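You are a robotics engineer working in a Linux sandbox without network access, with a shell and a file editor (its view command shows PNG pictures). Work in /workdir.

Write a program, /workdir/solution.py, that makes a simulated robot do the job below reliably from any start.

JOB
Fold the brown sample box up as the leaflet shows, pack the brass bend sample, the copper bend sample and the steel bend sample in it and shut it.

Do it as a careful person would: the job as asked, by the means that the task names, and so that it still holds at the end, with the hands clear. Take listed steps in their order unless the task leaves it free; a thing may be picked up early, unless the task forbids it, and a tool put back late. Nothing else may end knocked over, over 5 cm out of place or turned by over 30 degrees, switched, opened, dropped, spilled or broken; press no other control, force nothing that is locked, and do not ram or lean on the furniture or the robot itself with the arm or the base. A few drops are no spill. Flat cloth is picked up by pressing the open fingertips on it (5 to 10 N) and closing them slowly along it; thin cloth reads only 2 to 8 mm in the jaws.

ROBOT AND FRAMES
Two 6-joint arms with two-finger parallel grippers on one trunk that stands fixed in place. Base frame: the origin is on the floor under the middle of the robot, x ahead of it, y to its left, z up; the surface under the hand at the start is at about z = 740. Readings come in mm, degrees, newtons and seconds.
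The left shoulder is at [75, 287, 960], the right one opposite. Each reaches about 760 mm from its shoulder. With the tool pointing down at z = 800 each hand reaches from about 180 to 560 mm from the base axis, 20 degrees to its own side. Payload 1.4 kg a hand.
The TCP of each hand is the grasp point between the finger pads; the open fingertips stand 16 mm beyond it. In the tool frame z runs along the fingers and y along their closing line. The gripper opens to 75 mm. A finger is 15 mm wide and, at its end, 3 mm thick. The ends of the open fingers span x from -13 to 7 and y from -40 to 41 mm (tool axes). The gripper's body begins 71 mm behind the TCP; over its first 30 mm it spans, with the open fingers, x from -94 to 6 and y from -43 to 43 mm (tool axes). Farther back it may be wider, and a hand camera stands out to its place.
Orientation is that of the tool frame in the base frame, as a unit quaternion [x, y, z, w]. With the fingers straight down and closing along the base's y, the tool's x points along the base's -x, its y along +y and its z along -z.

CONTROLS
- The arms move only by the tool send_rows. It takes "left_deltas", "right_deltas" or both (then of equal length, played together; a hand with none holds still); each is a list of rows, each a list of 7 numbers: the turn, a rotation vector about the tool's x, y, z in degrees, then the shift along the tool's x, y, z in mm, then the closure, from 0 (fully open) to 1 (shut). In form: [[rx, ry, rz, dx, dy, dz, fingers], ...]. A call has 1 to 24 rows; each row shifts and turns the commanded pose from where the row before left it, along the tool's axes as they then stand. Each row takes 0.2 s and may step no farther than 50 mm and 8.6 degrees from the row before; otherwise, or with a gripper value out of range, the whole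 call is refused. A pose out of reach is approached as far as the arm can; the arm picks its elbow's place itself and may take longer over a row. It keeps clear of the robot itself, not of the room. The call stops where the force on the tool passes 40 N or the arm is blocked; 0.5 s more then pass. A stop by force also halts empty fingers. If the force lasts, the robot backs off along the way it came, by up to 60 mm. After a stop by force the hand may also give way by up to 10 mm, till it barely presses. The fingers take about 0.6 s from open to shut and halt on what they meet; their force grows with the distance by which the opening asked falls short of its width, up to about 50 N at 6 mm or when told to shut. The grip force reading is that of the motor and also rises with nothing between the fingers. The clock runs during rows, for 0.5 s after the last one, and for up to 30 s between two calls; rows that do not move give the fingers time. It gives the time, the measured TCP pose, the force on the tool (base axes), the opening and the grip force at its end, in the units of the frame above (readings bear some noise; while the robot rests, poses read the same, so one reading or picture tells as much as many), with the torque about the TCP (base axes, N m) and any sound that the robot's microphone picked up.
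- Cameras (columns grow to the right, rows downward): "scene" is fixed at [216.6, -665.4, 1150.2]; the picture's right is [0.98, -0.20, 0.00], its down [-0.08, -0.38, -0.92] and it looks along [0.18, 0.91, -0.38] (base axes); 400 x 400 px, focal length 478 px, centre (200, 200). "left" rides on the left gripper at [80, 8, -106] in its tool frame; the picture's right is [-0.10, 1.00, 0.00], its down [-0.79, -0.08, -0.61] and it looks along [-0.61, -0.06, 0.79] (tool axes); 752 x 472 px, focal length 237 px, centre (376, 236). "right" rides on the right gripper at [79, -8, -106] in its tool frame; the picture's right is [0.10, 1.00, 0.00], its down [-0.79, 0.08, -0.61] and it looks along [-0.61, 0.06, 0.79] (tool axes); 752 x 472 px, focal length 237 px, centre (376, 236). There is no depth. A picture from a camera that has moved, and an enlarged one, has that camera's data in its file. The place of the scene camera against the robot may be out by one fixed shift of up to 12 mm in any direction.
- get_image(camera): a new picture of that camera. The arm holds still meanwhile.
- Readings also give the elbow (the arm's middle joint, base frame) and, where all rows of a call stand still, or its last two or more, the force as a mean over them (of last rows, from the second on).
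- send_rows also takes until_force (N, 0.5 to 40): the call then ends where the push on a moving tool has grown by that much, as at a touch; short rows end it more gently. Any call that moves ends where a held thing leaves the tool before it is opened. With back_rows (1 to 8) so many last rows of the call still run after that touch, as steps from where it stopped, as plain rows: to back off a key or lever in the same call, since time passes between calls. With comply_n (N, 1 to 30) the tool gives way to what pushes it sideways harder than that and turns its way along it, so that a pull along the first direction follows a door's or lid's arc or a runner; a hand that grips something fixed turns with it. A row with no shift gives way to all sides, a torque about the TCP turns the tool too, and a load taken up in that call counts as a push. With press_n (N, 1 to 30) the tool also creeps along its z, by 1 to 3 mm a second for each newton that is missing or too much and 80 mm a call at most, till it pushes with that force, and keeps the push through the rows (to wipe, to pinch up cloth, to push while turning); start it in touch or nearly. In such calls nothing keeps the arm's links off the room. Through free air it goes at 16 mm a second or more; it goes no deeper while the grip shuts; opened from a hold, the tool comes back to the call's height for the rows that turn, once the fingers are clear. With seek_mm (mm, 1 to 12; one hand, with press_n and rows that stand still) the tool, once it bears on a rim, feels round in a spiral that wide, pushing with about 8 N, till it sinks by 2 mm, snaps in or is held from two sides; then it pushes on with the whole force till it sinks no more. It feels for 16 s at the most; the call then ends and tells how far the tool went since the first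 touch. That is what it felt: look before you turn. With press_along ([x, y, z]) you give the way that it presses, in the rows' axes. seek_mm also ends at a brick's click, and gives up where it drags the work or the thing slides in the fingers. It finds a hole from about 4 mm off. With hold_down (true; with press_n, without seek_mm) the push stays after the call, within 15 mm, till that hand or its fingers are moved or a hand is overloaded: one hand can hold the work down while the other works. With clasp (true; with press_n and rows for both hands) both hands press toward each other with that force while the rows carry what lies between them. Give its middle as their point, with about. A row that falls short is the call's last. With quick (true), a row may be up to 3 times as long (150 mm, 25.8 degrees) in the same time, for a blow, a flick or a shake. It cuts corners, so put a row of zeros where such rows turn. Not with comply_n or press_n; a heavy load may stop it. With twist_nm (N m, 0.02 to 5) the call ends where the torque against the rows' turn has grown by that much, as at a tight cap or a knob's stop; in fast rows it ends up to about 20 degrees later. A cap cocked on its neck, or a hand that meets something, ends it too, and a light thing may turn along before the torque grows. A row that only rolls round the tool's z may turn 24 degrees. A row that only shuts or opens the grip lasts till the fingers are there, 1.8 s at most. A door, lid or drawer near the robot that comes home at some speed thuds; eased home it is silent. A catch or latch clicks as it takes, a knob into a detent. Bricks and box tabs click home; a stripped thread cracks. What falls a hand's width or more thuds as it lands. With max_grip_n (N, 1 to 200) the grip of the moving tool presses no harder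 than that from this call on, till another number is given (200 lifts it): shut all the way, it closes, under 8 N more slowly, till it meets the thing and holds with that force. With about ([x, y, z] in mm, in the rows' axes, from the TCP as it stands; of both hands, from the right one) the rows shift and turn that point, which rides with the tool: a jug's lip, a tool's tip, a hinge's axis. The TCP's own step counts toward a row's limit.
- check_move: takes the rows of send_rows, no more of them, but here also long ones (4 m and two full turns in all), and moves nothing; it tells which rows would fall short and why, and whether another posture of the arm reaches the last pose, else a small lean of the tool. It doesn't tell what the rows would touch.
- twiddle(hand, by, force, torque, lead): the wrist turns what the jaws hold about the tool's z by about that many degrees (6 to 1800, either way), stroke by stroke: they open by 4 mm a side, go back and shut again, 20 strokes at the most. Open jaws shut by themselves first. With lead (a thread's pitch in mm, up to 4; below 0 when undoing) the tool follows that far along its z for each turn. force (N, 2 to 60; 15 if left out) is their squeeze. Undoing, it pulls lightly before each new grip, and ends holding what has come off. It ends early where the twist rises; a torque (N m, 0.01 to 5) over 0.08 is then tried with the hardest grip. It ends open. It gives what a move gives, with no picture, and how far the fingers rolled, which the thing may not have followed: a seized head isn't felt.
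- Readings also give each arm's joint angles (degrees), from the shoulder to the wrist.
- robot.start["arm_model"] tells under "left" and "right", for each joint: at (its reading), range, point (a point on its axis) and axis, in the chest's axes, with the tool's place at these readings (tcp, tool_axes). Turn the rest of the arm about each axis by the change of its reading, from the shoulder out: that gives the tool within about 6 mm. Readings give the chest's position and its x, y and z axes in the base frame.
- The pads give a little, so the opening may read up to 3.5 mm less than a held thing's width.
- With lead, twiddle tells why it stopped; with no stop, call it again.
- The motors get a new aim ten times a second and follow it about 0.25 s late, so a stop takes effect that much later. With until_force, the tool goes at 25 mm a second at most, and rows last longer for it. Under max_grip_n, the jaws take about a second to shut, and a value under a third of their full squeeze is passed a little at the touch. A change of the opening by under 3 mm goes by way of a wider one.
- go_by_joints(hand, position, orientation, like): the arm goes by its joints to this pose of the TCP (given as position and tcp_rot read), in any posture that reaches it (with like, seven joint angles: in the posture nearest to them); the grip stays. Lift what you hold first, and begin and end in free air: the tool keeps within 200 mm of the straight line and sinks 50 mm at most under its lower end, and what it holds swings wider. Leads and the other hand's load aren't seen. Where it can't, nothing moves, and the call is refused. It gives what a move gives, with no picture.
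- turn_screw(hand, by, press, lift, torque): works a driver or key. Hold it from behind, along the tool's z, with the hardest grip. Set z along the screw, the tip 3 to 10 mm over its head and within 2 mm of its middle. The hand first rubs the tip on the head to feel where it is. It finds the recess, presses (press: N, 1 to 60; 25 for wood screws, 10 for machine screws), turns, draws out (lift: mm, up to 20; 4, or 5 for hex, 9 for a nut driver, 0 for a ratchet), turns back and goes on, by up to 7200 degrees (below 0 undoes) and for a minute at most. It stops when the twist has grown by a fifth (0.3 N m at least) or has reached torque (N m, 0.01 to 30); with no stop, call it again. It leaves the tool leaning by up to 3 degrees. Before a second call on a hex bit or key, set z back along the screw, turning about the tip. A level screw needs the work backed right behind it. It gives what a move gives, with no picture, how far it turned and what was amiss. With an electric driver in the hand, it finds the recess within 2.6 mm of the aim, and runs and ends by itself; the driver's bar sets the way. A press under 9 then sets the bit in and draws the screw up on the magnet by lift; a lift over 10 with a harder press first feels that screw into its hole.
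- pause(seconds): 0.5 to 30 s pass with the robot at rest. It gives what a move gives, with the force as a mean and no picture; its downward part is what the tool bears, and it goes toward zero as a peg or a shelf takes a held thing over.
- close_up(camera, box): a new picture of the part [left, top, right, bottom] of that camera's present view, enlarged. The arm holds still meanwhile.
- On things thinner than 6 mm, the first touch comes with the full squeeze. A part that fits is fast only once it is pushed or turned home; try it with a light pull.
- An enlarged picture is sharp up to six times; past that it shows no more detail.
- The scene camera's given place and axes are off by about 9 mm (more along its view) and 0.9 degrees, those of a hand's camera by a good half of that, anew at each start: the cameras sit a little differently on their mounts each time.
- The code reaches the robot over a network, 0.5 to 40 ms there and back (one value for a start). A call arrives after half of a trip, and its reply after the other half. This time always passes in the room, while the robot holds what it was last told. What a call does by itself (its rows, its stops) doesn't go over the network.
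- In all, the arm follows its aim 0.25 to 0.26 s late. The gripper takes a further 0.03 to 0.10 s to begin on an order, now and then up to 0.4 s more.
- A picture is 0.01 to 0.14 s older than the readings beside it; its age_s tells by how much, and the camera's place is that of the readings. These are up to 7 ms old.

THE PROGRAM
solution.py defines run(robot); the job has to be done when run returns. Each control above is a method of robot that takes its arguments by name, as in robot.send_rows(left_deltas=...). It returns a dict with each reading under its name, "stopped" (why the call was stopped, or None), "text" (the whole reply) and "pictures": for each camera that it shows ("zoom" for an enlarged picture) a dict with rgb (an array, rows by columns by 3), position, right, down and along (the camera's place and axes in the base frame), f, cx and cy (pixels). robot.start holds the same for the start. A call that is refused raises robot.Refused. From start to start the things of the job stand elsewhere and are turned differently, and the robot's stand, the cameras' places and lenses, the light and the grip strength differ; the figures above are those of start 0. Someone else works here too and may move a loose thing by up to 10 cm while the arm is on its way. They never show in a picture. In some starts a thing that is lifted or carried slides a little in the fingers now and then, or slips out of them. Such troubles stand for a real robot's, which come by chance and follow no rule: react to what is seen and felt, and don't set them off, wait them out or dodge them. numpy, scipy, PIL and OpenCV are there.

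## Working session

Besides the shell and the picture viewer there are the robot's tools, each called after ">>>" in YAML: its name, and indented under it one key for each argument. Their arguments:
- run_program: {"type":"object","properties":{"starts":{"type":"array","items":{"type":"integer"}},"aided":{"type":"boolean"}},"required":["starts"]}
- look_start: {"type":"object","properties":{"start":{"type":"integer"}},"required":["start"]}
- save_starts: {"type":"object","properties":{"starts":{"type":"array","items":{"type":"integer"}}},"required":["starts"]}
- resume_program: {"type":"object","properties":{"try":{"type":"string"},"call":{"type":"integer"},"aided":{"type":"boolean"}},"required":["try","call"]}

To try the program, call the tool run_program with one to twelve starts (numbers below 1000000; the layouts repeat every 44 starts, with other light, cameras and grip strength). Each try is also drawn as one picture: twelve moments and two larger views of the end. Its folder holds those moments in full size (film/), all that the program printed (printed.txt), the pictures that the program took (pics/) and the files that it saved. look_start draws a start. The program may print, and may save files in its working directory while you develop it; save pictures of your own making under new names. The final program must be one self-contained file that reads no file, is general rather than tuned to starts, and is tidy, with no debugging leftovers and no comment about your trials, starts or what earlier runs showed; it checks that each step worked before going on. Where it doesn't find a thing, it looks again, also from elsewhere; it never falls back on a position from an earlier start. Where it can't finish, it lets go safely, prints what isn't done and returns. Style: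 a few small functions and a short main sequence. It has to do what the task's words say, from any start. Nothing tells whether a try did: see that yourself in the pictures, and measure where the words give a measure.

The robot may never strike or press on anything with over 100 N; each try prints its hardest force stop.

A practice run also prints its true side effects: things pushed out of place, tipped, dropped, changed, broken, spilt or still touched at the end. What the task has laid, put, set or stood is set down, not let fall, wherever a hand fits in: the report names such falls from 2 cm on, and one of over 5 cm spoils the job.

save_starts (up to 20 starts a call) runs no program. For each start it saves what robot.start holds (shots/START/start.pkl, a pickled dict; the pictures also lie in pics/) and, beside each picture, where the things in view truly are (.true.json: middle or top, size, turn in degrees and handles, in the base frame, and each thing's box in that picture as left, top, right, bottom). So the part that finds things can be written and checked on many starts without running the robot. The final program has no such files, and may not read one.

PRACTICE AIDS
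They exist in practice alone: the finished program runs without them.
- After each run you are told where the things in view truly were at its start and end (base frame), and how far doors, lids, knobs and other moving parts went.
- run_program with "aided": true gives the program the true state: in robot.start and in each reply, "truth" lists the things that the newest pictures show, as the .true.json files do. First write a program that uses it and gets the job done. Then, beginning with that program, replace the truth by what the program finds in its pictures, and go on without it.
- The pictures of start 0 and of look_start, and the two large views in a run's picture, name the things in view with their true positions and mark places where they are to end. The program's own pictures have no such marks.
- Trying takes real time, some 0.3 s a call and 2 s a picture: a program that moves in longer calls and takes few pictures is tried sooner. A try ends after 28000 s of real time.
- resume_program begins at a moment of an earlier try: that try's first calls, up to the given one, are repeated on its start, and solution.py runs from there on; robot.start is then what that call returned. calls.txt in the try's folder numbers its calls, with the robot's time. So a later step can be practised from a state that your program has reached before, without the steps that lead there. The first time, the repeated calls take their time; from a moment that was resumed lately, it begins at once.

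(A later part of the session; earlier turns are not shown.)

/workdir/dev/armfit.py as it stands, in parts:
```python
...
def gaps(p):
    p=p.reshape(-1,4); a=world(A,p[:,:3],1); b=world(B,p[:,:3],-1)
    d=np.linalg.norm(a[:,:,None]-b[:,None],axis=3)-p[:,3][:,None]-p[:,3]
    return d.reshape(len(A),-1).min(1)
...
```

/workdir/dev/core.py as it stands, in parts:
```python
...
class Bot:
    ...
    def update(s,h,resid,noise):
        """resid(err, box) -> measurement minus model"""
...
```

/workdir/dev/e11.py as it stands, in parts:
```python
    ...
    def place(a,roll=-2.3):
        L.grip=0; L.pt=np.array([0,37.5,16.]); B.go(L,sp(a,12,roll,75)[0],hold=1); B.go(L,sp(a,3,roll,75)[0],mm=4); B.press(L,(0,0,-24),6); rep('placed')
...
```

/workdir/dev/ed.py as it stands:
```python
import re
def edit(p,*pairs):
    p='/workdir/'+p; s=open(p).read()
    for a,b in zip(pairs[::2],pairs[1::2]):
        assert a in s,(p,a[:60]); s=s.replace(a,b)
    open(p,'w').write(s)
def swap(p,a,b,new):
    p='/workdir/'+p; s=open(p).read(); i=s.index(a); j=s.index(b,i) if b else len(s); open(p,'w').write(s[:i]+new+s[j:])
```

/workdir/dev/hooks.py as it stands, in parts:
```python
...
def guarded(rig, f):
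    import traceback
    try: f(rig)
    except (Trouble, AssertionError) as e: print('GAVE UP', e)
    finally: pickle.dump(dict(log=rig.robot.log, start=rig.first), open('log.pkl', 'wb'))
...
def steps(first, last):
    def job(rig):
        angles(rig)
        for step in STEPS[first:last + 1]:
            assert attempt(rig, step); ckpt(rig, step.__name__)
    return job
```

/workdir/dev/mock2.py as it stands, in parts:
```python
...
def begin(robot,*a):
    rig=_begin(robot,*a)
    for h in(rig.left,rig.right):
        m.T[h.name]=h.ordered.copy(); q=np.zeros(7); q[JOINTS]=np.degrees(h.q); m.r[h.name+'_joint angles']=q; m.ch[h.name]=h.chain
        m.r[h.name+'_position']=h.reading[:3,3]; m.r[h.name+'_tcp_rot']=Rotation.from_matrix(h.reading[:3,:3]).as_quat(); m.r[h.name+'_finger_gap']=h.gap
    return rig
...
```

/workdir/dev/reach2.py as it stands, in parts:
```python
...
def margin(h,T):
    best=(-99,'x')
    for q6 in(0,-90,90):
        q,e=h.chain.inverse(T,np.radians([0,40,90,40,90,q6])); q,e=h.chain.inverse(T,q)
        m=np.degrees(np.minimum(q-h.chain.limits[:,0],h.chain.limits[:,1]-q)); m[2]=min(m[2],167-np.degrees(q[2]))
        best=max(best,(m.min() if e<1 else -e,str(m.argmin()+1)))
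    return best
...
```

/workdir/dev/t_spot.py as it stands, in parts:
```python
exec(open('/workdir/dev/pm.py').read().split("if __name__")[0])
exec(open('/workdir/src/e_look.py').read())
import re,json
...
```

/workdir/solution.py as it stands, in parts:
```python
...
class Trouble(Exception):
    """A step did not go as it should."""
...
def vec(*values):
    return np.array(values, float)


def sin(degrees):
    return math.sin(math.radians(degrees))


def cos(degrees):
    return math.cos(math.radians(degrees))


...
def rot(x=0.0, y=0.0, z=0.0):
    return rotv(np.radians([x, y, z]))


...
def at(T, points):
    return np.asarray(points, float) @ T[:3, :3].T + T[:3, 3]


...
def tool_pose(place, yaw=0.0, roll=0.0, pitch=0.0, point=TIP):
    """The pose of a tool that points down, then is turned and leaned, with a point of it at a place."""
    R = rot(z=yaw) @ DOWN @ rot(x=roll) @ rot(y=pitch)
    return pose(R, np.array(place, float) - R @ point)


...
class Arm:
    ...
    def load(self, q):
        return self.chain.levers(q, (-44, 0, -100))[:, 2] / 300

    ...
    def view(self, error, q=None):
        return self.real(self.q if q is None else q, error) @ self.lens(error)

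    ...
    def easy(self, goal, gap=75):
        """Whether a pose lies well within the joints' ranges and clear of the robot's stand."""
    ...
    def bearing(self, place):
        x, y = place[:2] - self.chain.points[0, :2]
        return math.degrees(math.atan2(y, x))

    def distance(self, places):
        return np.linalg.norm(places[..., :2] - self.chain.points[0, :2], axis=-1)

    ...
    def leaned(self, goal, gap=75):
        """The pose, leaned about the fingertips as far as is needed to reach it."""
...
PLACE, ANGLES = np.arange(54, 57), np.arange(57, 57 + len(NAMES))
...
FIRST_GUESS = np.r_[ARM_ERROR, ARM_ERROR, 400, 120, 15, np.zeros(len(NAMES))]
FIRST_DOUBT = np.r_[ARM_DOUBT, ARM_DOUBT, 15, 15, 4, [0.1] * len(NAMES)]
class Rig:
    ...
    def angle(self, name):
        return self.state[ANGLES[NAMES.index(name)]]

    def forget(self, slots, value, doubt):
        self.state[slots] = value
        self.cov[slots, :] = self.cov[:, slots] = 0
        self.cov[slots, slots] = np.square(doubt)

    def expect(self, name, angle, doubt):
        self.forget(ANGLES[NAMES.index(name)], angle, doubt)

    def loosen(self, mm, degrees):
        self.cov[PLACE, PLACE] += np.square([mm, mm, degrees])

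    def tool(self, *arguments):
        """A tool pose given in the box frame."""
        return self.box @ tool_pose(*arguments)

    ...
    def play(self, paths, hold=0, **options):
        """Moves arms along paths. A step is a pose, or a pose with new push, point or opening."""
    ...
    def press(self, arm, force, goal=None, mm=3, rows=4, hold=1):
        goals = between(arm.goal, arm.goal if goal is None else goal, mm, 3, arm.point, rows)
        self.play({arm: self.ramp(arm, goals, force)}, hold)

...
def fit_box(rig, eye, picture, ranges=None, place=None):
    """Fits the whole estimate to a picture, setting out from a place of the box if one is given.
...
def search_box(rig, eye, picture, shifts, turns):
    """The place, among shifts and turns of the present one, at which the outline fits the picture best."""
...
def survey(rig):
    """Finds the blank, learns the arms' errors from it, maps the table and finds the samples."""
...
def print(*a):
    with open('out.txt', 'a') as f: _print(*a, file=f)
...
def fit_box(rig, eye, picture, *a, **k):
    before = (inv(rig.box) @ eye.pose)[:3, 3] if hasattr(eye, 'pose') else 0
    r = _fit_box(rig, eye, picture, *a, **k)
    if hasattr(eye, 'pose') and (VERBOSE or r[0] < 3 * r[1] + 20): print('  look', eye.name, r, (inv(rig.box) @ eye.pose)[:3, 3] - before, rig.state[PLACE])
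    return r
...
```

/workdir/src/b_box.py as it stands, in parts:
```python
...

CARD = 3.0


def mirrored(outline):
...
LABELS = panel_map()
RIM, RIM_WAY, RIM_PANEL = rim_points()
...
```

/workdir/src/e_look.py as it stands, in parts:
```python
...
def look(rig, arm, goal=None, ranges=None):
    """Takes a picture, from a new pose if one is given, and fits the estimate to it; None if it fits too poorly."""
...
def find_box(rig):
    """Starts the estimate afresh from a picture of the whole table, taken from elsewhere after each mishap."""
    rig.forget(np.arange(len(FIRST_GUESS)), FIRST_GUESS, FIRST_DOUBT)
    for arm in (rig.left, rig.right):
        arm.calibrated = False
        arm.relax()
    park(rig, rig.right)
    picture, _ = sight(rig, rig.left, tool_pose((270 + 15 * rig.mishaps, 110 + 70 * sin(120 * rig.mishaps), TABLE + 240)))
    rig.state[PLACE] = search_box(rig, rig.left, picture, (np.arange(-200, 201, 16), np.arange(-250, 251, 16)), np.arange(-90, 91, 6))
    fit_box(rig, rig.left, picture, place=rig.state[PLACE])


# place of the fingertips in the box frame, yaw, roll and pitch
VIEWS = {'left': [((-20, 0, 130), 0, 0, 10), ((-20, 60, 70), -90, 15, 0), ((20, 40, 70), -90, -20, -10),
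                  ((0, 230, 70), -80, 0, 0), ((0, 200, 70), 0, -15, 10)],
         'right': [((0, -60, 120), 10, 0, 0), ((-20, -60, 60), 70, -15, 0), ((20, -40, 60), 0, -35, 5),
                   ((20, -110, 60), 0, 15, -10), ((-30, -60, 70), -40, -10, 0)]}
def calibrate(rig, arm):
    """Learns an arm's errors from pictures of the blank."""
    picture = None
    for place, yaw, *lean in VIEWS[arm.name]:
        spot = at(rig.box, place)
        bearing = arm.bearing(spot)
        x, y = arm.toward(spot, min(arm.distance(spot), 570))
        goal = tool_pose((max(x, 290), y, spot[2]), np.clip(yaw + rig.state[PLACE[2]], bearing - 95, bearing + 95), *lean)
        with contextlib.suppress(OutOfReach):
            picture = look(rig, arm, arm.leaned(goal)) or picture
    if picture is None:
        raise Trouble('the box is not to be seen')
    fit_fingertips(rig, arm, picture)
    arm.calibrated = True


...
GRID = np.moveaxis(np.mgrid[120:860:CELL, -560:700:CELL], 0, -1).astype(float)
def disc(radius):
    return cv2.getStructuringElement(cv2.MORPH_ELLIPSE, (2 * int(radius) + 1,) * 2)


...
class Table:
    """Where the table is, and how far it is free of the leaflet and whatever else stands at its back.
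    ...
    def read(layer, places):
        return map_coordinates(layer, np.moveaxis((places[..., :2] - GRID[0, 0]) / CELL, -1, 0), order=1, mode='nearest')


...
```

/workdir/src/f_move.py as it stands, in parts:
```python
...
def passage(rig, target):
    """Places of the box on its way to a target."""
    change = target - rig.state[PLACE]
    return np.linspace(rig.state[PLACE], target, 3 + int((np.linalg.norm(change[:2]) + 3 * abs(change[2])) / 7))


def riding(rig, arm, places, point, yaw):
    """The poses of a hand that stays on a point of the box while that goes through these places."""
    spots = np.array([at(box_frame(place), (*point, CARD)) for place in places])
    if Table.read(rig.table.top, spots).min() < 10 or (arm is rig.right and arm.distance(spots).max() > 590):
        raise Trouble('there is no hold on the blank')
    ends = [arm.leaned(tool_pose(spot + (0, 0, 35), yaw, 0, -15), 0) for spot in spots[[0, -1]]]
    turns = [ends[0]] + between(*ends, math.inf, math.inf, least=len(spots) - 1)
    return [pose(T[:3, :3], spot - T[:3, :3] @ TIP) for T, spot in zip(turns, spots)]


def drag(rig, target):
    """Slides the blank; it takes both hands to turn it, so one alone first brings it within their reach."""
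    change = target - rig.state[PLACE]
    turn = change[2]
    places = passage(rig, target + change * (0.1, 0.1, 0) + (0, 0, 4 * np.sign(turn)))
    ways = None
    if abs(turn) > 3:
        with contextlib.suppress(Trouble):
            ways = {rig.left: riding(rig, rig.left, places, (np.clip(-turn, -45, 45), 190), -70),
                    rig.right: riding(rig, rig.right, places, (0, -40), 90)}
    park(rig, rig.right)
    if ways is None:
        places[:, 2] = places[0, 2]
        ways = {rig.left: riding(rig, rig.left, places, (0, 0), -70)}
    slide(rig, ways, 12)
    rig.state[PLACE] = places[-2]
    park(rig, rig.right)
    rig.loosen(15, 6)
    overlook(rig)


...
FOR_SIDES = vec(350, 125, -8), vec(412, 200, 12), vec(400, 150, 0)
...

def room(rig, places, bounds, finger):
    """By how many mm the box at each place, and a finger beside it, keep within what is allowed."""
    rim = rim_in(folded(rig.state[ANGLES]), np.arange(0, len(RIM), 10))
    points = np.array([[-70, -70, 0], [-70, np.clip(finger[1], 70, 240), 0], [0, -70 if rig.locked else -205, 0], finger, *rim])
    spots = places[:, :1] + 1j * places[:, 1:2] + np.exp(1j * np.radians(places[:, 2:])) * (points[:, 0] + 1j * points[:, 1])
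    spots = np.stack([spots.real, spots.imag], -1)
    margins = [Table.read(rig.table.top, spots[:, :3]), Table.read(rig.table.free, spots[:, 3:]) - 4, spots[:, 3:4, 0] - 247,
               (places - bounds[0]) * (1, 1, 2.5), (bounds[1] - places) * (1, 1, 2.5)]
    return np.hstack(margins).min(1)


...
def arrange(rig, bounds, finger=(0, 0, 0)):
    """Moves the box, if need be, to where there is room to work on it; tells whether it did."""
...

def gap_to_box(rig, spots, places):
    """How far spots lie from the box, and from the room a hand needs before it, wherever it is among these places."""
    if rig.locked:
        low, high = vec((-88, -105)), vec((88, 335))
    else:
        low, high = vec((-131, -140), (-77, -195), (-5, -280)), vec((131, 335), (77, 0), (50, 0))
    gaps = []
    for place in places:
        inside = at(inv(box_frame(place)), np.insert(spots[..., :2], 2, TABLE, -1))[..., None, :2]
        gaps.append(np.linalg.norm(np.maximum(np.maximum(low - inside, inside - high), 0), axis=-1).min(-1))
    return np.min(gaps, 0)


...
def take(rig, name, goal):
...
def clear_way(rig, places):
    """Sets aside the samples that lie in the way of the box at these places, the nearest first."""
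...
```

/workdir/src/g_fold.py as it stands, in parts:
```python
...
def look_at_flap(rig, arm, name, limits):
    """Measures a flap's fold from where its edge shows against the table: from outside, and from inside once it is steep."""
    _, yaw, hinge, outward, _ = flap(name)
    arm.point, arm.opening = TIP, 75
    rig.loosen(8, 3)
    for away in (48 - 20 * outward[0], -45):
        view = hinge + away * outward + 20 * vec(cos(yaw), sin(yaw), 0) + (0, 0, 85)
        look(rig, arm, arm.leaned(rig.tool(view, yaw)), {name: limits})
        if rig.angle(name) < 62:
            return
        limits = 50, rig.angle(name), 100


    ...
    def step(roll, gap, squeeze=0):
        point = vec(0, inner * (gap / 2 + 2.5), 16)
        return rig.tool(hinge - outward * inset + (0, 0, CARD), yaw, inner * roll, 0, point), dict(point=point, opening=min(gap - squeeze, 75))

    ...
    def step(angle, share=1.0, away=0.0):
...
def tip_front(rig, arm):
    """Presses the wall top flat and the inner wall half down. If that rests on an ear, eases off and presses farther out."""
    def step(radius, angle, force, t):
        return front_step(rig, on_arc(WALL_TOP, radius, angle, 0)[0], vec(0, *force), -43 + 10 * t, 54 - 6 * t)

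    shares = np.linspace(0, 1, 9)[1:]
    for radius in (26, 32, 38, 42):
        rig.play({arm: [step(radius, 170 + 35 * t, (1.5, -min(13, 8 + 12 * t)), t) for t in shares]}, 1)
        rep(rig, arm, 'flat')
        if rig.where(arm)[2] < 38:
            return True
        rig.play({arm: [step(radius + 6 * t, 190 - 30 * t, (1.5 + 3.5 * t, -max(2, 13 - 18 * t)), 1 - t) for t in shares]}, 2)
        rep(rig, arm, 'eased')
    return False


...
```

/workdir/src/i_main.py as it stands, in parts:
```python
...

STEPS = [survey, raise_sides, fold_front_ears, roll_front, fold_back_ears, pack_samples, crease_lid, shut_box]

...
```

```bash
cd /workdir; cp -r src dev/src_078; python3 - <<'E'
exec(open('dev/ed.py').read())
edit('src/b_box.py','CARD = 3.0\n','CARD = 3.0\nMIDDLE = vec(0, 72, 0)\n')
edit('src/e_look.py','''    rig.forget(np.arange(len(FIRST_GUESS)), FIRST_GUESS, FIRST_DOUBT)
    for arm in (rig.left, rig.right):
        arm.calibrated = False''','''    everything = np.arange(len(FIRST_GUESS))
    rig.forget(everything, FIRST_GUESS, FIRST_DOUBT)
    for arm in (rig.left, rig.right):
        arm.calibrated = False''',
'''    rig.state[PLACE] = search_box(rig, rig.left, picture, (np.arange(-200, 201, 16), np.arange(-250, 251, 16)), np.arange(-90, 91, 6))
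    fit_box(rig, rig.left, picture, place=rig.state[PLACE])
''','''    fits = []
    for turns in np.split(np.arange(-90, 270, 6), 2):
        rig.forget(everything, FIRST_GUESS, FIRST_DOUBT)
        rig.state[PLACE] = search_box(rig, rig.left, picture, (np.arange(-208, 225, 16), np.arange(-256, 321, 16)), turns)
        good, bad = fit_box(rig, rig.left, picture, place=rig.state[PLACE])
        fits.append((good - bad, rig.state.copy(), rig.cov.copy()))
    _, rig.state[:], rig.cov = max(fits, key=lambda fit: fit[0])
''',
'''    picture = None
    for place, yaw, *lean in VIEWS[arm.name]:
        spot = at(rig.box, place)
''','''    picture, turn = None, np.clip((rig.state[PLACE[2]] + 90) % 180 - 90, -60, 60)
    for place, yaw, *lean in VIEWS[arm.name]:
        spot = at(rig.box, MIDDLE) + rot(z=turn) @ (place - MIDDLE)
''','np.clip(yaw + rig.state[PLACE[2]], bearing','np.clip(yaw + turn, bearing',
'# place of the fingertips in the box frame, yaw','# place of the fingertips over a blank that lies the right way round, yaw')
edit('src/f_move.py','''    ends = [arm.leaned(tool_pose(spot + (0, 0, 35), yaw, 0, -15), 0) for spot in spots[[0, -1]]]
''','''    ends = [arm.leaned(tool_pose(spot + (0, 0, 35), max(yaw, arm.bearing(spot) - 100), 0, -15), 0) for spot in spots[[0, -1]]]
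''',
'''def drag(rig, target):''','''SOLID = np.argwhere(cv2.erode(cv2.dilate(LABELS[::20, ::20], disc(1)), disc(4)))[:, ::-1] * 5 - (140, 200)


def holds(first, last):
    """Where the left and the right hand press on the blank to turn it from one direction to another, and where one alone does."""
    if abs(first + last) < 70:
        return vec((np.clip(first - last, -45, 45), 190), (0, -40), (0, 0))
    wanted = MIDDLE[:2] + vec((55, 115), (45, -115), (40, 0)) @ rot(z=(first + last) / 2)[:2, :2]
    return SOLID[np.linalg.norm(SOLID - wanted[:, None], axis=2).argmin(1)]


def drag(rig, target):''',
'''    ways = None
    if abs(turn) > 3:
        with contextlib.suppress(Trouble):
            ways = {rig.left: riding(rig, rig.left, places, (np.clip(-turn, -45, 45), 190), -70),
                    rig.right: riding(rig, rig.right, places, (0, -40), 90)}
''','''    ways, (left, right, alone) = None, holds(places[0, 2], target[2])
    if abs(turn) > 3:
        with contextlib.suppress(Trouble):
            ways = {rig.left: riding(rig, rig.left, places, left, -70), rig.right: riding(rig, rig.right, places, right, 90)}
''','places, (0, 0), -70)}','places, alone, -70)}',
'''def room(rig, places, bounds, finger):''','''def spread(places, points):
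    """Where points of the box lie on the table at each of its places."""
    spots = places[..., :1] + 1j * places[..., 1:2] + np.exp(1j * np.radians(places[..., 2:])) * (points[:, 0] + 1j * points[:, 1])
    return np.stack([spots.real, spots.imag], -1)


def room(rig, places, bounds, finger):''',
'''    spots = places[:, :1] + 1j * places[:, 1:2] + np.exp(1j * np.radians(places[:, 2:])) * (points[:, 0] + 1j * points[:, 1])
    spots = np.stack([spots.real, spots.imag], -1)
    margins = [Table''','''    spots = spread(places, points)
    margins = [Table''',
'''def gap_to_box(rig, spots, places):''','''def swings(rig, yaws):
    """Ways to turn the blank about its middle, the first one where it lies, and by how many mm each keeps within what is allowed."""
    middles = np.vstack([at(rig.box, MIDDLE)[:2], GRID[20:100:2, 150:235:3].reshape(-1, 2)])
    ways = np.c_[middles, 0 * middles[:, 0]][:, None] + [(0, 0, yaw) - rot(z=yaw) @ MIDDLE for yaw in yaws]
    rim, hands = spread(ways, RIM[::14]), spread(ways, holds(yaws[0], yaws[-1])[:2])
    margins = [Table.read(rig.table.free, rim) - 10, np.linalg.norm(rim, axis=-1) - 120, Table.read(rig.table.top, middles) - 50,
               Table.read(rig.table.top, hands) - 25, hands[..., 0] - 255, 575 - rig.right.distance(hands[..., 1, :])]
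    return ways, np.hstack([margin.reshape(len(ways), -1) for margin in margins]).min(1)


def turn_round(rig):
    """Turns the blank, stroke by stroke, until its lid points roughly to the left; first shifts it to where there is room for that."""
    for _ in range(14):
        yaw = rig.state[PLACE[2]] = (rig.state[PLACE[2]] + 180) % 360 - 180
        if abs(yaw) < 45:
            return
        ways, margins = swings(rig, yaw - np.sign(yaw) * np.linspace(0, 45, 6))
        best = (np.minimum(margins, 25) - 0.03 * np.linalg.norm(ways[:, 0] - ways[0, 0], axis=1)).argmax()
        stay = margins[0] > min(0, margins[best] - 10)
        way = ways[0] if stay else np.vstack([passage(rig, ways[best, 0]), ways[best]])
        clear_way(rig, way)
        drag(rig, way[-1] if stay else ways[best, 0])
    raise Trouble('the blank does not turn')


def gap_to_box(rig, spots, places):''',
'''        gaps.append(np.linalg.norm(np.maximum(np.maximum(low - inside, inside - high), 0), axis=-1).min(-1))
''','''        parts = np.linalg.norm(np.maximum(np.maximum(low - inside, inside - high), 0), axis=-1)
        gaps.append(parts[..., :3 if abs(place[2]) < 30 else 2].min(-1))
''')
edit('src/g_fold.py','''        view = hinge + away * outward + 20 * vec(cos(yaw), sin(yaw), 0) + (0, 0, 85)
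        look(rig, arm, arm.leaned(rig.tool(view, yaw)), {name: limits})
''','''        view = rig.tool(hinge + away * outward + 20 * vec(cos(yaw), sin(yaw), 0) + (0, 0, 85), yaw)
        view[0, 3] = max(view[0, 3], 240)
        look(rig, arm, arm.leaned(view), {name: limits})
''','''        rig.play({arm: [step(radius, 170 + 35 * t, (1.5, -min(13, 8 + 12 * t)), t) for t in shares]}, 1)
''','''        try:
            rig.play({arm: [step(radius, 170 + 35 * t, (1.5, -min(13, 8 + 12 * t)), t) for t in shares]}, 1)
        except Trouble:
            rig.press(rig.left, (0, 0, -15), hold=0)
''','''"""Presses the wall top flat and the inner wall half down. If that rests on an ear, eases off and presses farther out."""''',
'''"""Presses the wall top flat and the inner wall half down. If that rests on an ear, eases off and presses farther out.

    The robot may stop the hand at the bottom of its way, which also ends the left hand's push.
    """''')
edit('src/i_main.py','''    with contextlib.suppress(Trouble):
        rig.loosen(8, 4)
''','''    for side in ('near side', 'far side'):
        if not rig.locked and rig.angle(side) > 78:
            rig.expect(side, 73, 6)
    with contextlib.suppress(Trouble):
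        rig.loosen(8, 4)
''','[survey, raise_sides,','[survey, turn_round, raise_sides,')
E
echo "def run(robot): guarded(begin(robot), steps(0, 8))" > dev/y2.py; sh dev/mk2 y2
cat > /tmp/fb.py <<'E'
import glob,pickle,numpy as np,cv2,time,sys
from multiprocessing import Pool
G={}; exec(open('/workdir/solution.py').read(),G); G['print']=lambda *a:None
def one(f):
    d=pickle.load(open(f,'rb')); L=d['log']
    e=next((e for e in L if e['kind']=='get_image'),None)
    if e is None or e['call']>12: return
    class R: start=d['start']
    rig=G['Rig'](R); p=dict(e['pic']); p['rgb']=cv2.imdecode(p['rgb'],1); P=G['Picture'](p)
    rig.left.take(e['r']); G['park']=lambda *a:None; G['sight']=lambda *a:(P,None)
    res=[]; fb=G['_fit_box']
    def fit(*a,**k): r=fb(*a,**k); res.append((r,rig.state[G['PLACE']].round().tolist())); return r
    G['fit_box']=fit; t=time.time(); G['find_box'](rig)
    b=[t for t in d['start'].get('truth') or [] if t['name']=='brown sample box']
    return f[5:16],res,b and (np.round(b[0]['centre'][:2]).tolist(),round(b[0]['yaw'])),round(time.time()-t,1)
with Pool(4) as p:
    for r in p.map(one,sorted(glob.glob('runs/07[678]_start*/log.pkl'))):
        if r: print(*r)
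E
nproc; OMP_NUM_THREADS=1 python3 /tmp/fb.py
```

```text
2
076_start1/ [((255, 1), [362.0, 141.0, -19.0]), ((90, 117), [408.0, 302.0, 157.0])] ([368.0, 141.0], -18) 4.6
076_start11 [((248, 0), [312.0, 42.0, -21.0]), ((71, 122), [372.0, 210.0, 157.0])] ([323.0, 50.0], -12) 5.1
076_start15 [((193, 1), [451.0, 15.0, -3.0]), ((81, 94), [474.0, 152.0, 176.0])] ([447.0, 9.0], -4) 5.0
076_start16 [((240, 1), [494.0, 263.0, 13.0]), ((80, 85), [472.0, 394.0, 193.0])] ([503.0, 272.0], 12) 5.4
076_start18 [((207, 2), [524.0, 129.0, 8.0]), ((67, 70), [504.0, 295.0, 180.0])] ([521.0, 148.0], 11) 5.2
076_start2/ [((172, 11), [378.0, -25.0, 32.0]), ((68, 90), [294.0, 79.0, 213.0])] ([380.0, -23.0], 35) 4.8
076_start3/ [((235, 3), [332.0, 92.0, 26.0]), ((70, 79), [234.0, 252.0, 206.0])] ([336.0, 87.0], 22) 5.0
076_start4/ [((250, 8), [283.0, 46.0, -21.0]), ((76, 123), [364.0, 220.0, 156.0])] ([285.0, 48.0], -21) 4.9
076_start5/ [((247, 10), [442.0, 44.0, 15.0]), ((74, 63), [407.0, 221.0, 190.0])] ([444.0, 33.0], 13) 5.0
076_start6/ [((271, 1), [403.0, 201.0, -9.0]), ((88, 116), [414.0, 355.0, 167.0])] ([404.0, 216.0], -6) 5.0
076_start8/ [((248, 1), [381.0, 146.0, -8.0]), ((72, 119), [405.0, 307.0, 168.0])] ([378.0, 143.0], -9) 4.9
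076_start9/ [((229, 8), [311.0, 184.0, -3.0]), ((56, 146), [351.0, 322.0, 181.0])] ([310.0, 189.0], -2) 4.8
077_start10 [((274, 0), [427.0, 292.0, -4.0]), ((92, 112), [442.0, 431.0, 172.0])] ([415.0, 276.0], -7) 5.0
077_start12 [((248, 0), [497.0, 238.0, 9.0]), ((95, 89), [471.0, 392.0, 183.0])] ([489.0, 232.0], 7) 4.7
077_start13 [((237, 0), [407.0, 97.0, -12.0]), ((80, 100), [438.0, 245.0, 166.0])] ([410.0, 108.0], -9) 4.6
077_start14 [((327, 1), [319.0, 123.0, 1.0]), ((80, 131), [329.0, 309.0, 179.0])] ([314.0, 127.0], -2) 5.0
077_start16 [((239, 1), [494.0, 263.0, 13.0]), ((84, 85), [473.0, 393.0, 193.0])] ([503.0, 272.0], 12) 4.6
077_start18 [((207, 1), [524.0, 129.0, 8.0]), ((59, 70), [505.0, 292.0, 180.0])] ([521.0, 148.0], 11) 4.7
077_start19 [((178, 6), [415.0, 113.0, 62.0]), ((71, 118), [292.0, 163.0, 245.0])] ([422.0, 109.0], 60) 5.1
077_start2/ [((171, 11), [378.0, -25.0, 32.0]), ((65, 105), [295.0, 79.0, 213.0])] ([380.0, -23.0], 35) 4.6
077_start20 [((258, 1), [335.0, 153.0, 11.0]), ((66, 108), [315.0, 340.0, 188.0])] ([340.0, 142.0], 8) 4.7
077_start21 [((223, 2), [490.0, 54.0, -2.0]), ((80, 81), [492.0, 213.0, 175.0])] ([477.0, 49.0], -3) 5.0
077_start3/ [((235, 3), [332.0, 92.0, 26.0]), ((71, 80), [234.0, 254.0, 206.0])] ([336.0, 87.0], 22) 4.6
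077_start9/ [((226, 9), [311.0, 184.0, -3.0]), ((57, 141), [350.0, 321.0, 181.0])] ([310.0, 189.0], -2) 4.8
078_start22 [((306, 6), [318.0, 60.0, -28.0]), ((85, 105), [407.0, 209.0, 148.0])] ([323.0, 74.0], -26) 4.5
078_start23 [((313, 2), [340.0, -29.0, 8.0]), ((74, 116), [316.0, 136.0, 185.0])] ([341.0, -20.0], 9) 4.5
078_start24 [((87, 79), [375.0, 150.0, -33.0]), ((208, 18), [461.0, 284.0, 143.0])] ([449.0, 292.0], 145) 4.9
078_start25 [((257, 0), [474.0, 225.0, -13.0]), ((111, 82), [504.0, 378.0, 162.0])] ([467.0, 234.0], -12) 4.6
078_start26 [((259, 1), [403.0, 230.0, 13.0]), ((61, 100), [371.0, 388.0, 190.0])] ([398.0, 234.0], 15) 4.5
078_start27 [((72, 78), [455.0, 92.0, -3.0]), ((218, 3), [469.0, 226.0, 172.0])] ([470.0, 243.0], 176) 4.7
078_start28 [((198, 1), [409.0, 91.0, 3.0]), ((82, 129), [428.0, 239.0, 182.0])] ([406.0, 95.0], 3) 4.7
078_start29 [((248, 0), [387.0, 58.0, -6.0]), ((75, 111), [392.0, 203.0, 172.0])] ([381.0, 55.0], -8) 4.7
078_start30 [((243, 1), [489.0, 232.0, 5.0]), ((97, 93), [469.0, 390.0, 180.0])] ([486.0, 232.0], 5) 4.5
078_start31 [((220, 1), [485.0, 63.0, 9.0]), ((76, 76), [466.0, 207.0, 186.0])] ([492.0, 61.0], 9) 4.5
078_start32 [((230, 1), [405.0, 59.0, -1.0]), ((75, 74), [419.0, 239.0, 173.0])] ([405.0, 55.0], -1) 4.4
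078_start33 [((236, 6), [468.0, 179.0, 30.0]), ((61, 83), [380.0, 354.0, 204.0])] ([470.0, 172.0], 29) 4.4
```

```bash
cd /workdir; cat > /tmp/sp.py <<'E'
import glob,pickle,numpy as np,sys
from multiprocessing import Pool
G={}; exec(open('/workdir/solution.py').read(),G); G['print']=lambda *a:None; at=G['at']; PLACE=G['PLACE']
SPH=np.load('/workdir/dev/spheres.npy')
def one(s):
    g=sorted(glob.glob(f'runs/07[678]_start{s}/survey.ck'))
    if not g: return
    d,arms,calls,truth,start=pickle.load(open(g[-1],'rb'))
    class R: pass
    R.start=start; rig=G['Rig'](R); t=G['Table'].__new__(G['Table']); vars(t).update(d['table']); rig.table=t; out=[]
    mid=at(G['box_frame'](d['state'][PLACE]),G['MIDDLE'])
    for yaw in (176,-140):
        rig.state[PLACE]=np.r_[(mid-G['rot'](z=yaw)@G['MIDDLE'])[:2],yaw]; log=[]
        def slide(rig,ways,force):
            if len(ways)==2:
                gap=min((np.linalg.norm(at(A,SPH[:,:3])[:,None]-at(B,SPH[:,:3]*(1,-1,1)),axis=2)-SPH[:,3][:,None]-SPH[:,3]).min() for A,B in zip(*ways.values()))
                ok=all(arm.easy(T,0) or arm.easy(G['raised'](T,35),0) for arm,w in ways.items() for T in w[::3])
                log.append('T%.0f/g%.0f%s'%(M[0],gap,'' if ok else '!'))
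            else: log.append('s%.0f'%M[1])
        sw=G.setdefault('_sw',G['swings']); M=[0,0]
        def swings(rig,y):
            w,m=sw(rig,y); M[:]=m[0],m.max(); return w,m
        G.update(slide=slide,park=lambda *a:None,overlook=lambda *a:None,clear_way=lambda *a:None,swings=swings,drag=G['_drag'])
        try: G['turn_round'](rig)
        except G['Trouble'] as e: log.append(str(e))
        out.append(' '.join(log[:9]+log[9:][-1:])+' '+str(at(rig.box,G['MIDDLE'])[:2].round()))
    return s,' | '.join(out)
with Pool(2) as p:
    for r in p.map(one,range(1,34)):
        if r: print(*r)
E
time OMP_NUM_THREADS=1 python3 /tmp/sp.py
```

```text
1 s64 T23/g49 T12/g48 T14/g40 [372. 185.] | s47 T27/g49 T9/g48 T11/g58 [351. 182.]
2 s12 T12/g49 s3 T-5/g48 s22 T20/g40 [305. 180.] | s16 T14/g49 s3 T-0/g48 s14 T11/g58 [364.  25.]
3 s3 T2/g49 T-10/g48 s7 T6/g40 [265. 256.] | s7 T7/g49 s-2 T-2/g48 s-8 T-12/g58 [342.  21.]
4 s18 T14/g49 s6 T6/g48 T9/g40 [314. 242.] | s31 T23/g49 s7 T7/g48 s40 T25/g58 [360. 243.]
5 s15 T15/g49 s6 T6/g48 T8/g40 [316. 241.] | s31 T25/g49 s7 T8/g48 s18 T16/g58 [351. 243.]
6 s22 T20/g49 s7 T6/g48 T5/g40 [322. 230.] | s22 T20/g49 s7 T7/g48 s40 T24/g58 [359. 243.]
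8 s77 T23/g49 T12/g48 T14/g40 [372. 185.] | s47 T27/g49 T9/g48 T8/g58 [351. 182.]
9 T4/g49 s1 T-2/g48 s18 T15/g40 [283. 244.] | s19 T17/g49 s3 T0/g48 s14 T14/g68 [353. 279.]
10 s49 T18/g49 T16/g48 T26/g40 [367. 173.] | s47 T24/g49 s28 T23/g48 T33/g58 [413.  53.]
11 s-1 T-1/g49 s-10 T-13/g48 T-13/g40 [253. 290.] | s-9 T-13/g49 s-9 T-9/g48 s-23 s-23 s-23 s-23 s-23 the blank does not turn [366. 329.]
12 s45 T16/g49 T15/g48 T27/g40 [364. 176.] | s31 T33/g49 T5/g48 T12/g58 [358. 161.]
13 s11 T14/g49 s1 T-1/g48 s17 T15/g40 [283. 255.] | s16 T16/g49 s2 T1/g48 s11 T10/g68 [353. 291.]
14 s15 T13/g49 s3 T3/g48 T8/g40 [298. 254.] | s25 T23/g49 s3 T0/g48 s18 T17/g58 [352. 231.]
15 T29/g49 T18/g48 T18/g40 [448.  83.] | T19/g49 T23/g48 T96/g58 [443.  81.]
16 s77 T14/g49 T13/g48 T29/g40 [364. 172.] | s47 T19/g49 s48 T26/g48 T13/g58 [391. 133.]
18 s48 T28/g49 T23/g48 T24/g40 [407. 131.] | s37 T27/g49 T26/g48 s26 T25/g58 [457.  74.]
19 s47 T24/g49 T19/g48 T29/g40 [377. 158.] | T16/g49 s20 T22/g48 T31/g58 [374. 168.]
20 T2/g49 T1/g48 T22/g40 [324. 217.] | T22/g49 s14 T13/g48 T14/g58 [350. 194.]
21 s30 T31/g49 s13 T9/g48 T11/g40 [344. 214.] | s29 T29/g49 s12 T10/g48 T3/g58 [341. 204.]
22 s15 T16/g49 s1 T0/g48 s17 T14/g40 [284. 255.] | s16 T12/g49 s3 T1/g48 s26 T26/g58 [361. 267.]
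23 s37 T28/g49 s16 T17/g48 T18/g40 [362. 189.] | s31 T27/g49 s16 T14/g48 T18/g58 [358. 179.]
25 s77 T16/g49 T16/g48 T26/g40 [365. 176.] | s47 T29/g49 T6/g48 s70 T29/g58 [416. 159.]
26 s7 T5/g49 s-2 T-1/g48 T4/g40 [268. 277.] | s7 T3/g49 s-1 T0/g48 s2 T3/g68 [346. 303.]
28 s3 T7/g49 s-5 T-5/g48 T-4/g40 [260. 289.] | s-1 T-9/g49 s-4 T-2/g48 s-11 T-12/g79 [330. 328.]
29 s14 T13/g49 s-1 T-0/g48 s14 T16/g40 [275. 256.] | s15 T9/g49 s0 T2/g48 s26 T27/g58 [361. 267.]
30 s54 T16/g49 T16/g48 T26/g40 [365. 176.] | s34 T29/g49 T5/g48 s32 T29/g58 [416. 159.]
31 s38 T28/g49 s16 T16/g48 T17/g40 [361. 185.] | s24 T18/g49 s16 T14/g48 s25 T25/g58 [409. 231.]
32 s7 T4/g49 T-9/g48 s19 T19/g40 [281. 206.] | s15 T7/g49 s-1 T0/g48 s1 T6/g58 [350.  21.]
33 s54 T23/g49 T17/g48 T18/g40 [369. 182.] | s34 T28/g49 T13/g48 T21/g58 [364. 167.]
real	0m15.505s
user	0m27.473s
sys	0m1.154s
```

```bash
cd /workdir; python3 - <<'E'
exec(open('dev/ed.py').read())
edit('src/f_move.py','''        best = (np.minimum(margins, 25) - 0.03 * np.linalg.norm(ways[:, 0] - ways[0, 0], axis=1)).argmax()
        stay = margins[0] > min(0, margins[best] - 10)
        way = ways[0] if stay else np.vstack([passage(rig, ways[best, 0]), ways[best]])
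        clear_way(rig, way)
        drag(rig, way[-1] if stay else ways[best, 0])
''','''        shifts = np.linalg.norm(ways[:, 0] - ways[0, 0], axis=1)
        best = (np.minimum(margins, 18) - 0.06 * shifts).argmax()
        clear_way(rig, np.vstack([passage(rig, ways[best, 0]), ways[best]]))
        drag(rig, ways[best, -1 if shifts[best] < 20 + moves else 0])
''','''    for _ in range(14):
        yaw =''','''    for moves in range(14):
        yaw =''')
E
sh dev/mk2 y2; OMP_NUM_THREADS=1 python3 /tmp/sp.py | cut -c1-150
cat > dev/y3.py <<'E'
def job(rig):
    steps(0, 1)(rig)
    if SPIN_AWAY(rig):
        for k in range(9):
            yaw = rig.state[PLACE[2]]
            if yaw < -115: break
            ways, margins = swings(rig, yaw - np.linspace(0, 45, 6))
            shifts = np.linalg.norm(ways[:, 0] - ways[0, 0], axis=1)
            best = (np.minimum(margins, 18) - 0.06 * shifts).argmax()
            clear_way(rig, np.vstack([passage(rig, ways[best, 0]), ways[best]]))
            drag(rig, ways[best, -1 if shifts[best] < 20 + k else 0])
        print('AWAY'); steps(0, 1)(rig)
    arrange(rig, FOR_SIDES)
def SPIN_AWAY(rig): return rig.robot.last['clock'] < 100 and abs([t for t in rig.first['truth'] if t['name'] == 'brown sample box'][0]['yaw']) < 40
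def run(robot): guarded(begin(robot), job)
E
sed -i "s/rig.robot.last\['clock'\] < 100 and //" dev/y3.py; sh dev/mk2 y3
```

```text
1 s64 T17/g49 T9/g48 T21/g40 [378. 169.] | s47 T18/g49 s48 T20/g48 T32/g58 [374. 171.]
2 s12 T12/g49 s3 T1/g48 T9/g40 [297. 242.] | s16 T14/g49 T-11/g48 s14 T11/g58 [360.  39.]
3 s3 T2/g49 T-11/g48 s7 T6/g40 [265. 258.] | s7 T7/g49 s-2 T-2/g48 s-8 T-15/g58 [320. 279.]
4 s18 T14/g49 s6 T6/g48 T9/g40 [304. 230.] | s31 T19/g49 s7 T8/g48 s40 T16/g58 [352. 243.]
5 s15 T15/g49 s6 T6/g48 T8/g40 [304. 230.] | s31 T20/g49 s7 T7/g48 s18 T16/g58 [352. 243.]
6 s22 T18/g49 s7 T5/g48 T5/g40 [304. 231.] | s22 T20/g49 T-10/g48 s40 T24/g58 [359. 243.]
8 s77 T20/g49 s47 T18/g48 T20/g40 [377. 172.] | s47 T17/g49 s48 T20/g48 T31/g58 [374. 171.]
9 s12 T14/g49 s1 T-1/g48 T1/g40 [280. 242.] | s19 T17/g49 T-19/g48 s14 T14/g68 [352. 279.]
10 s49 T13/g49 s29 T18/g48 T20/g40 [377. 172.] | s47 T30/g49 s28 T20/g48 T28/g58 [375. 170.]
11 s-1 T-1/g49 T-31/g48 T-10/g40 [249. 290.] | s-9 T-13/g49 s-9 T-9/g48 s-23 s-23 s-23 s-23 s-23 the blank does not turn [366. 293.]
12 s45 T24/g49 T19/g48 T21/g40 [373. 176.] | s31 T29/g49 T12/g48 T29/g58 [376. 157.]
13 s11 T14/g49 s1 T-1/g48 T1/g40 [280. 255.] | s16 T16/g49 s2 T1/g48 s11 T10/g68 [352. 291.]
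14 s15 T13/g49 s3 T3/g48 T8/g40 [296. 243.] | s25 T20/g49 s3 T1/g48 s18 T16/g58 [352. 243.]
15 T29/g49 T18/g48 T18/g40 [448.  83.] | T19/g49 T23/g48 T96/g58 [443.  81.]
16 s77 T9/g49 s47 T18/g48 T20/g40 [377. 172.] | s47 T19/g49 s48 T21/g48 s70 T19/g58 [398. 171.]
18 s48 T26/g49 T15/g48 T20/g40 [410. 134.] | s37 T25/g49 T26/g48 s26 T17/g58 [448. 135.]
19 s47 T16/g49 T14/g48 T28/g40 [378. 158.] | T16/g49 s20 T17/g48 T32/g58 [375. 157.]
20 s30 T19/g49 T8/g48 T13/g40 [344. 195.] | T22/g49 s14 T13/g48 T15/g58 [361. 195.]
21 s30 T22/g49 s13 T12/g48 T17/g40 [336. 207.] | s29 T13/g49 s12 T12/g48 T12/g58 [361. 195.]
22 s15 T16/g49 s1 T0/g48 T-0/g40 [280. 255.] | s16 T12/g49 s3 T1/g48 s26 T17/g58 [352. 255.]
23 s37 T19/g49 s16 T17/g48 T18/g40 [361. 182.] | s31 T21/g49 s16 T14/g48 T19/g58 [359. 182.]
25 s77 T25/g49 T18/g48 T20/g40 [373. 176.] | s47 T12/g49 s48 T21/g48 s70 T20/g58 [406. 171.]
26 s7 T5/g49 s-2 T-1/g48 s11 T11/g40 [273. 206.] | s7 T3/g49 s-1 T1/g48 s2 T3/g68 [346. 303.]
28 s3 T7/g49 s-5 T-5/g48 T-4/g40 [256. 291.] | s-1 T-8/g49 s-4 T-2/g48 s-11 T-12/g79 [328. 327.]
29 s14 T13/g49 s-1 T-0/g48 T0/g40 [271. 254.] | s15 T9/g49 s1 T2/g48 s26 T27/g58 [361. 267.]
30 s54 T25/g49 T18/g48 T20/g40 [373. 176.] | s34 T12/g49 s23 T21/g48 s32 T20/g58 [406. 171.]
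31 s38 T27/g49 s16 T16/g48 T17/g40 [361. 183.] | s24 T19/g49 s16 T15/g48 s25 T16/g58 [400. 183.]
32 s7 T4/g49 T-15/g48 s19 T19/g40 [281. 206.] | s15 T7/g49 s-2 T-1/g48 s1 T-6/g68 [328. 291.]
33 s54 T21/g49 T11/g48 T21/g40 [378. 170.] | s34 T22/g49 T20/g48 T30/g58 [372. 168.]
```

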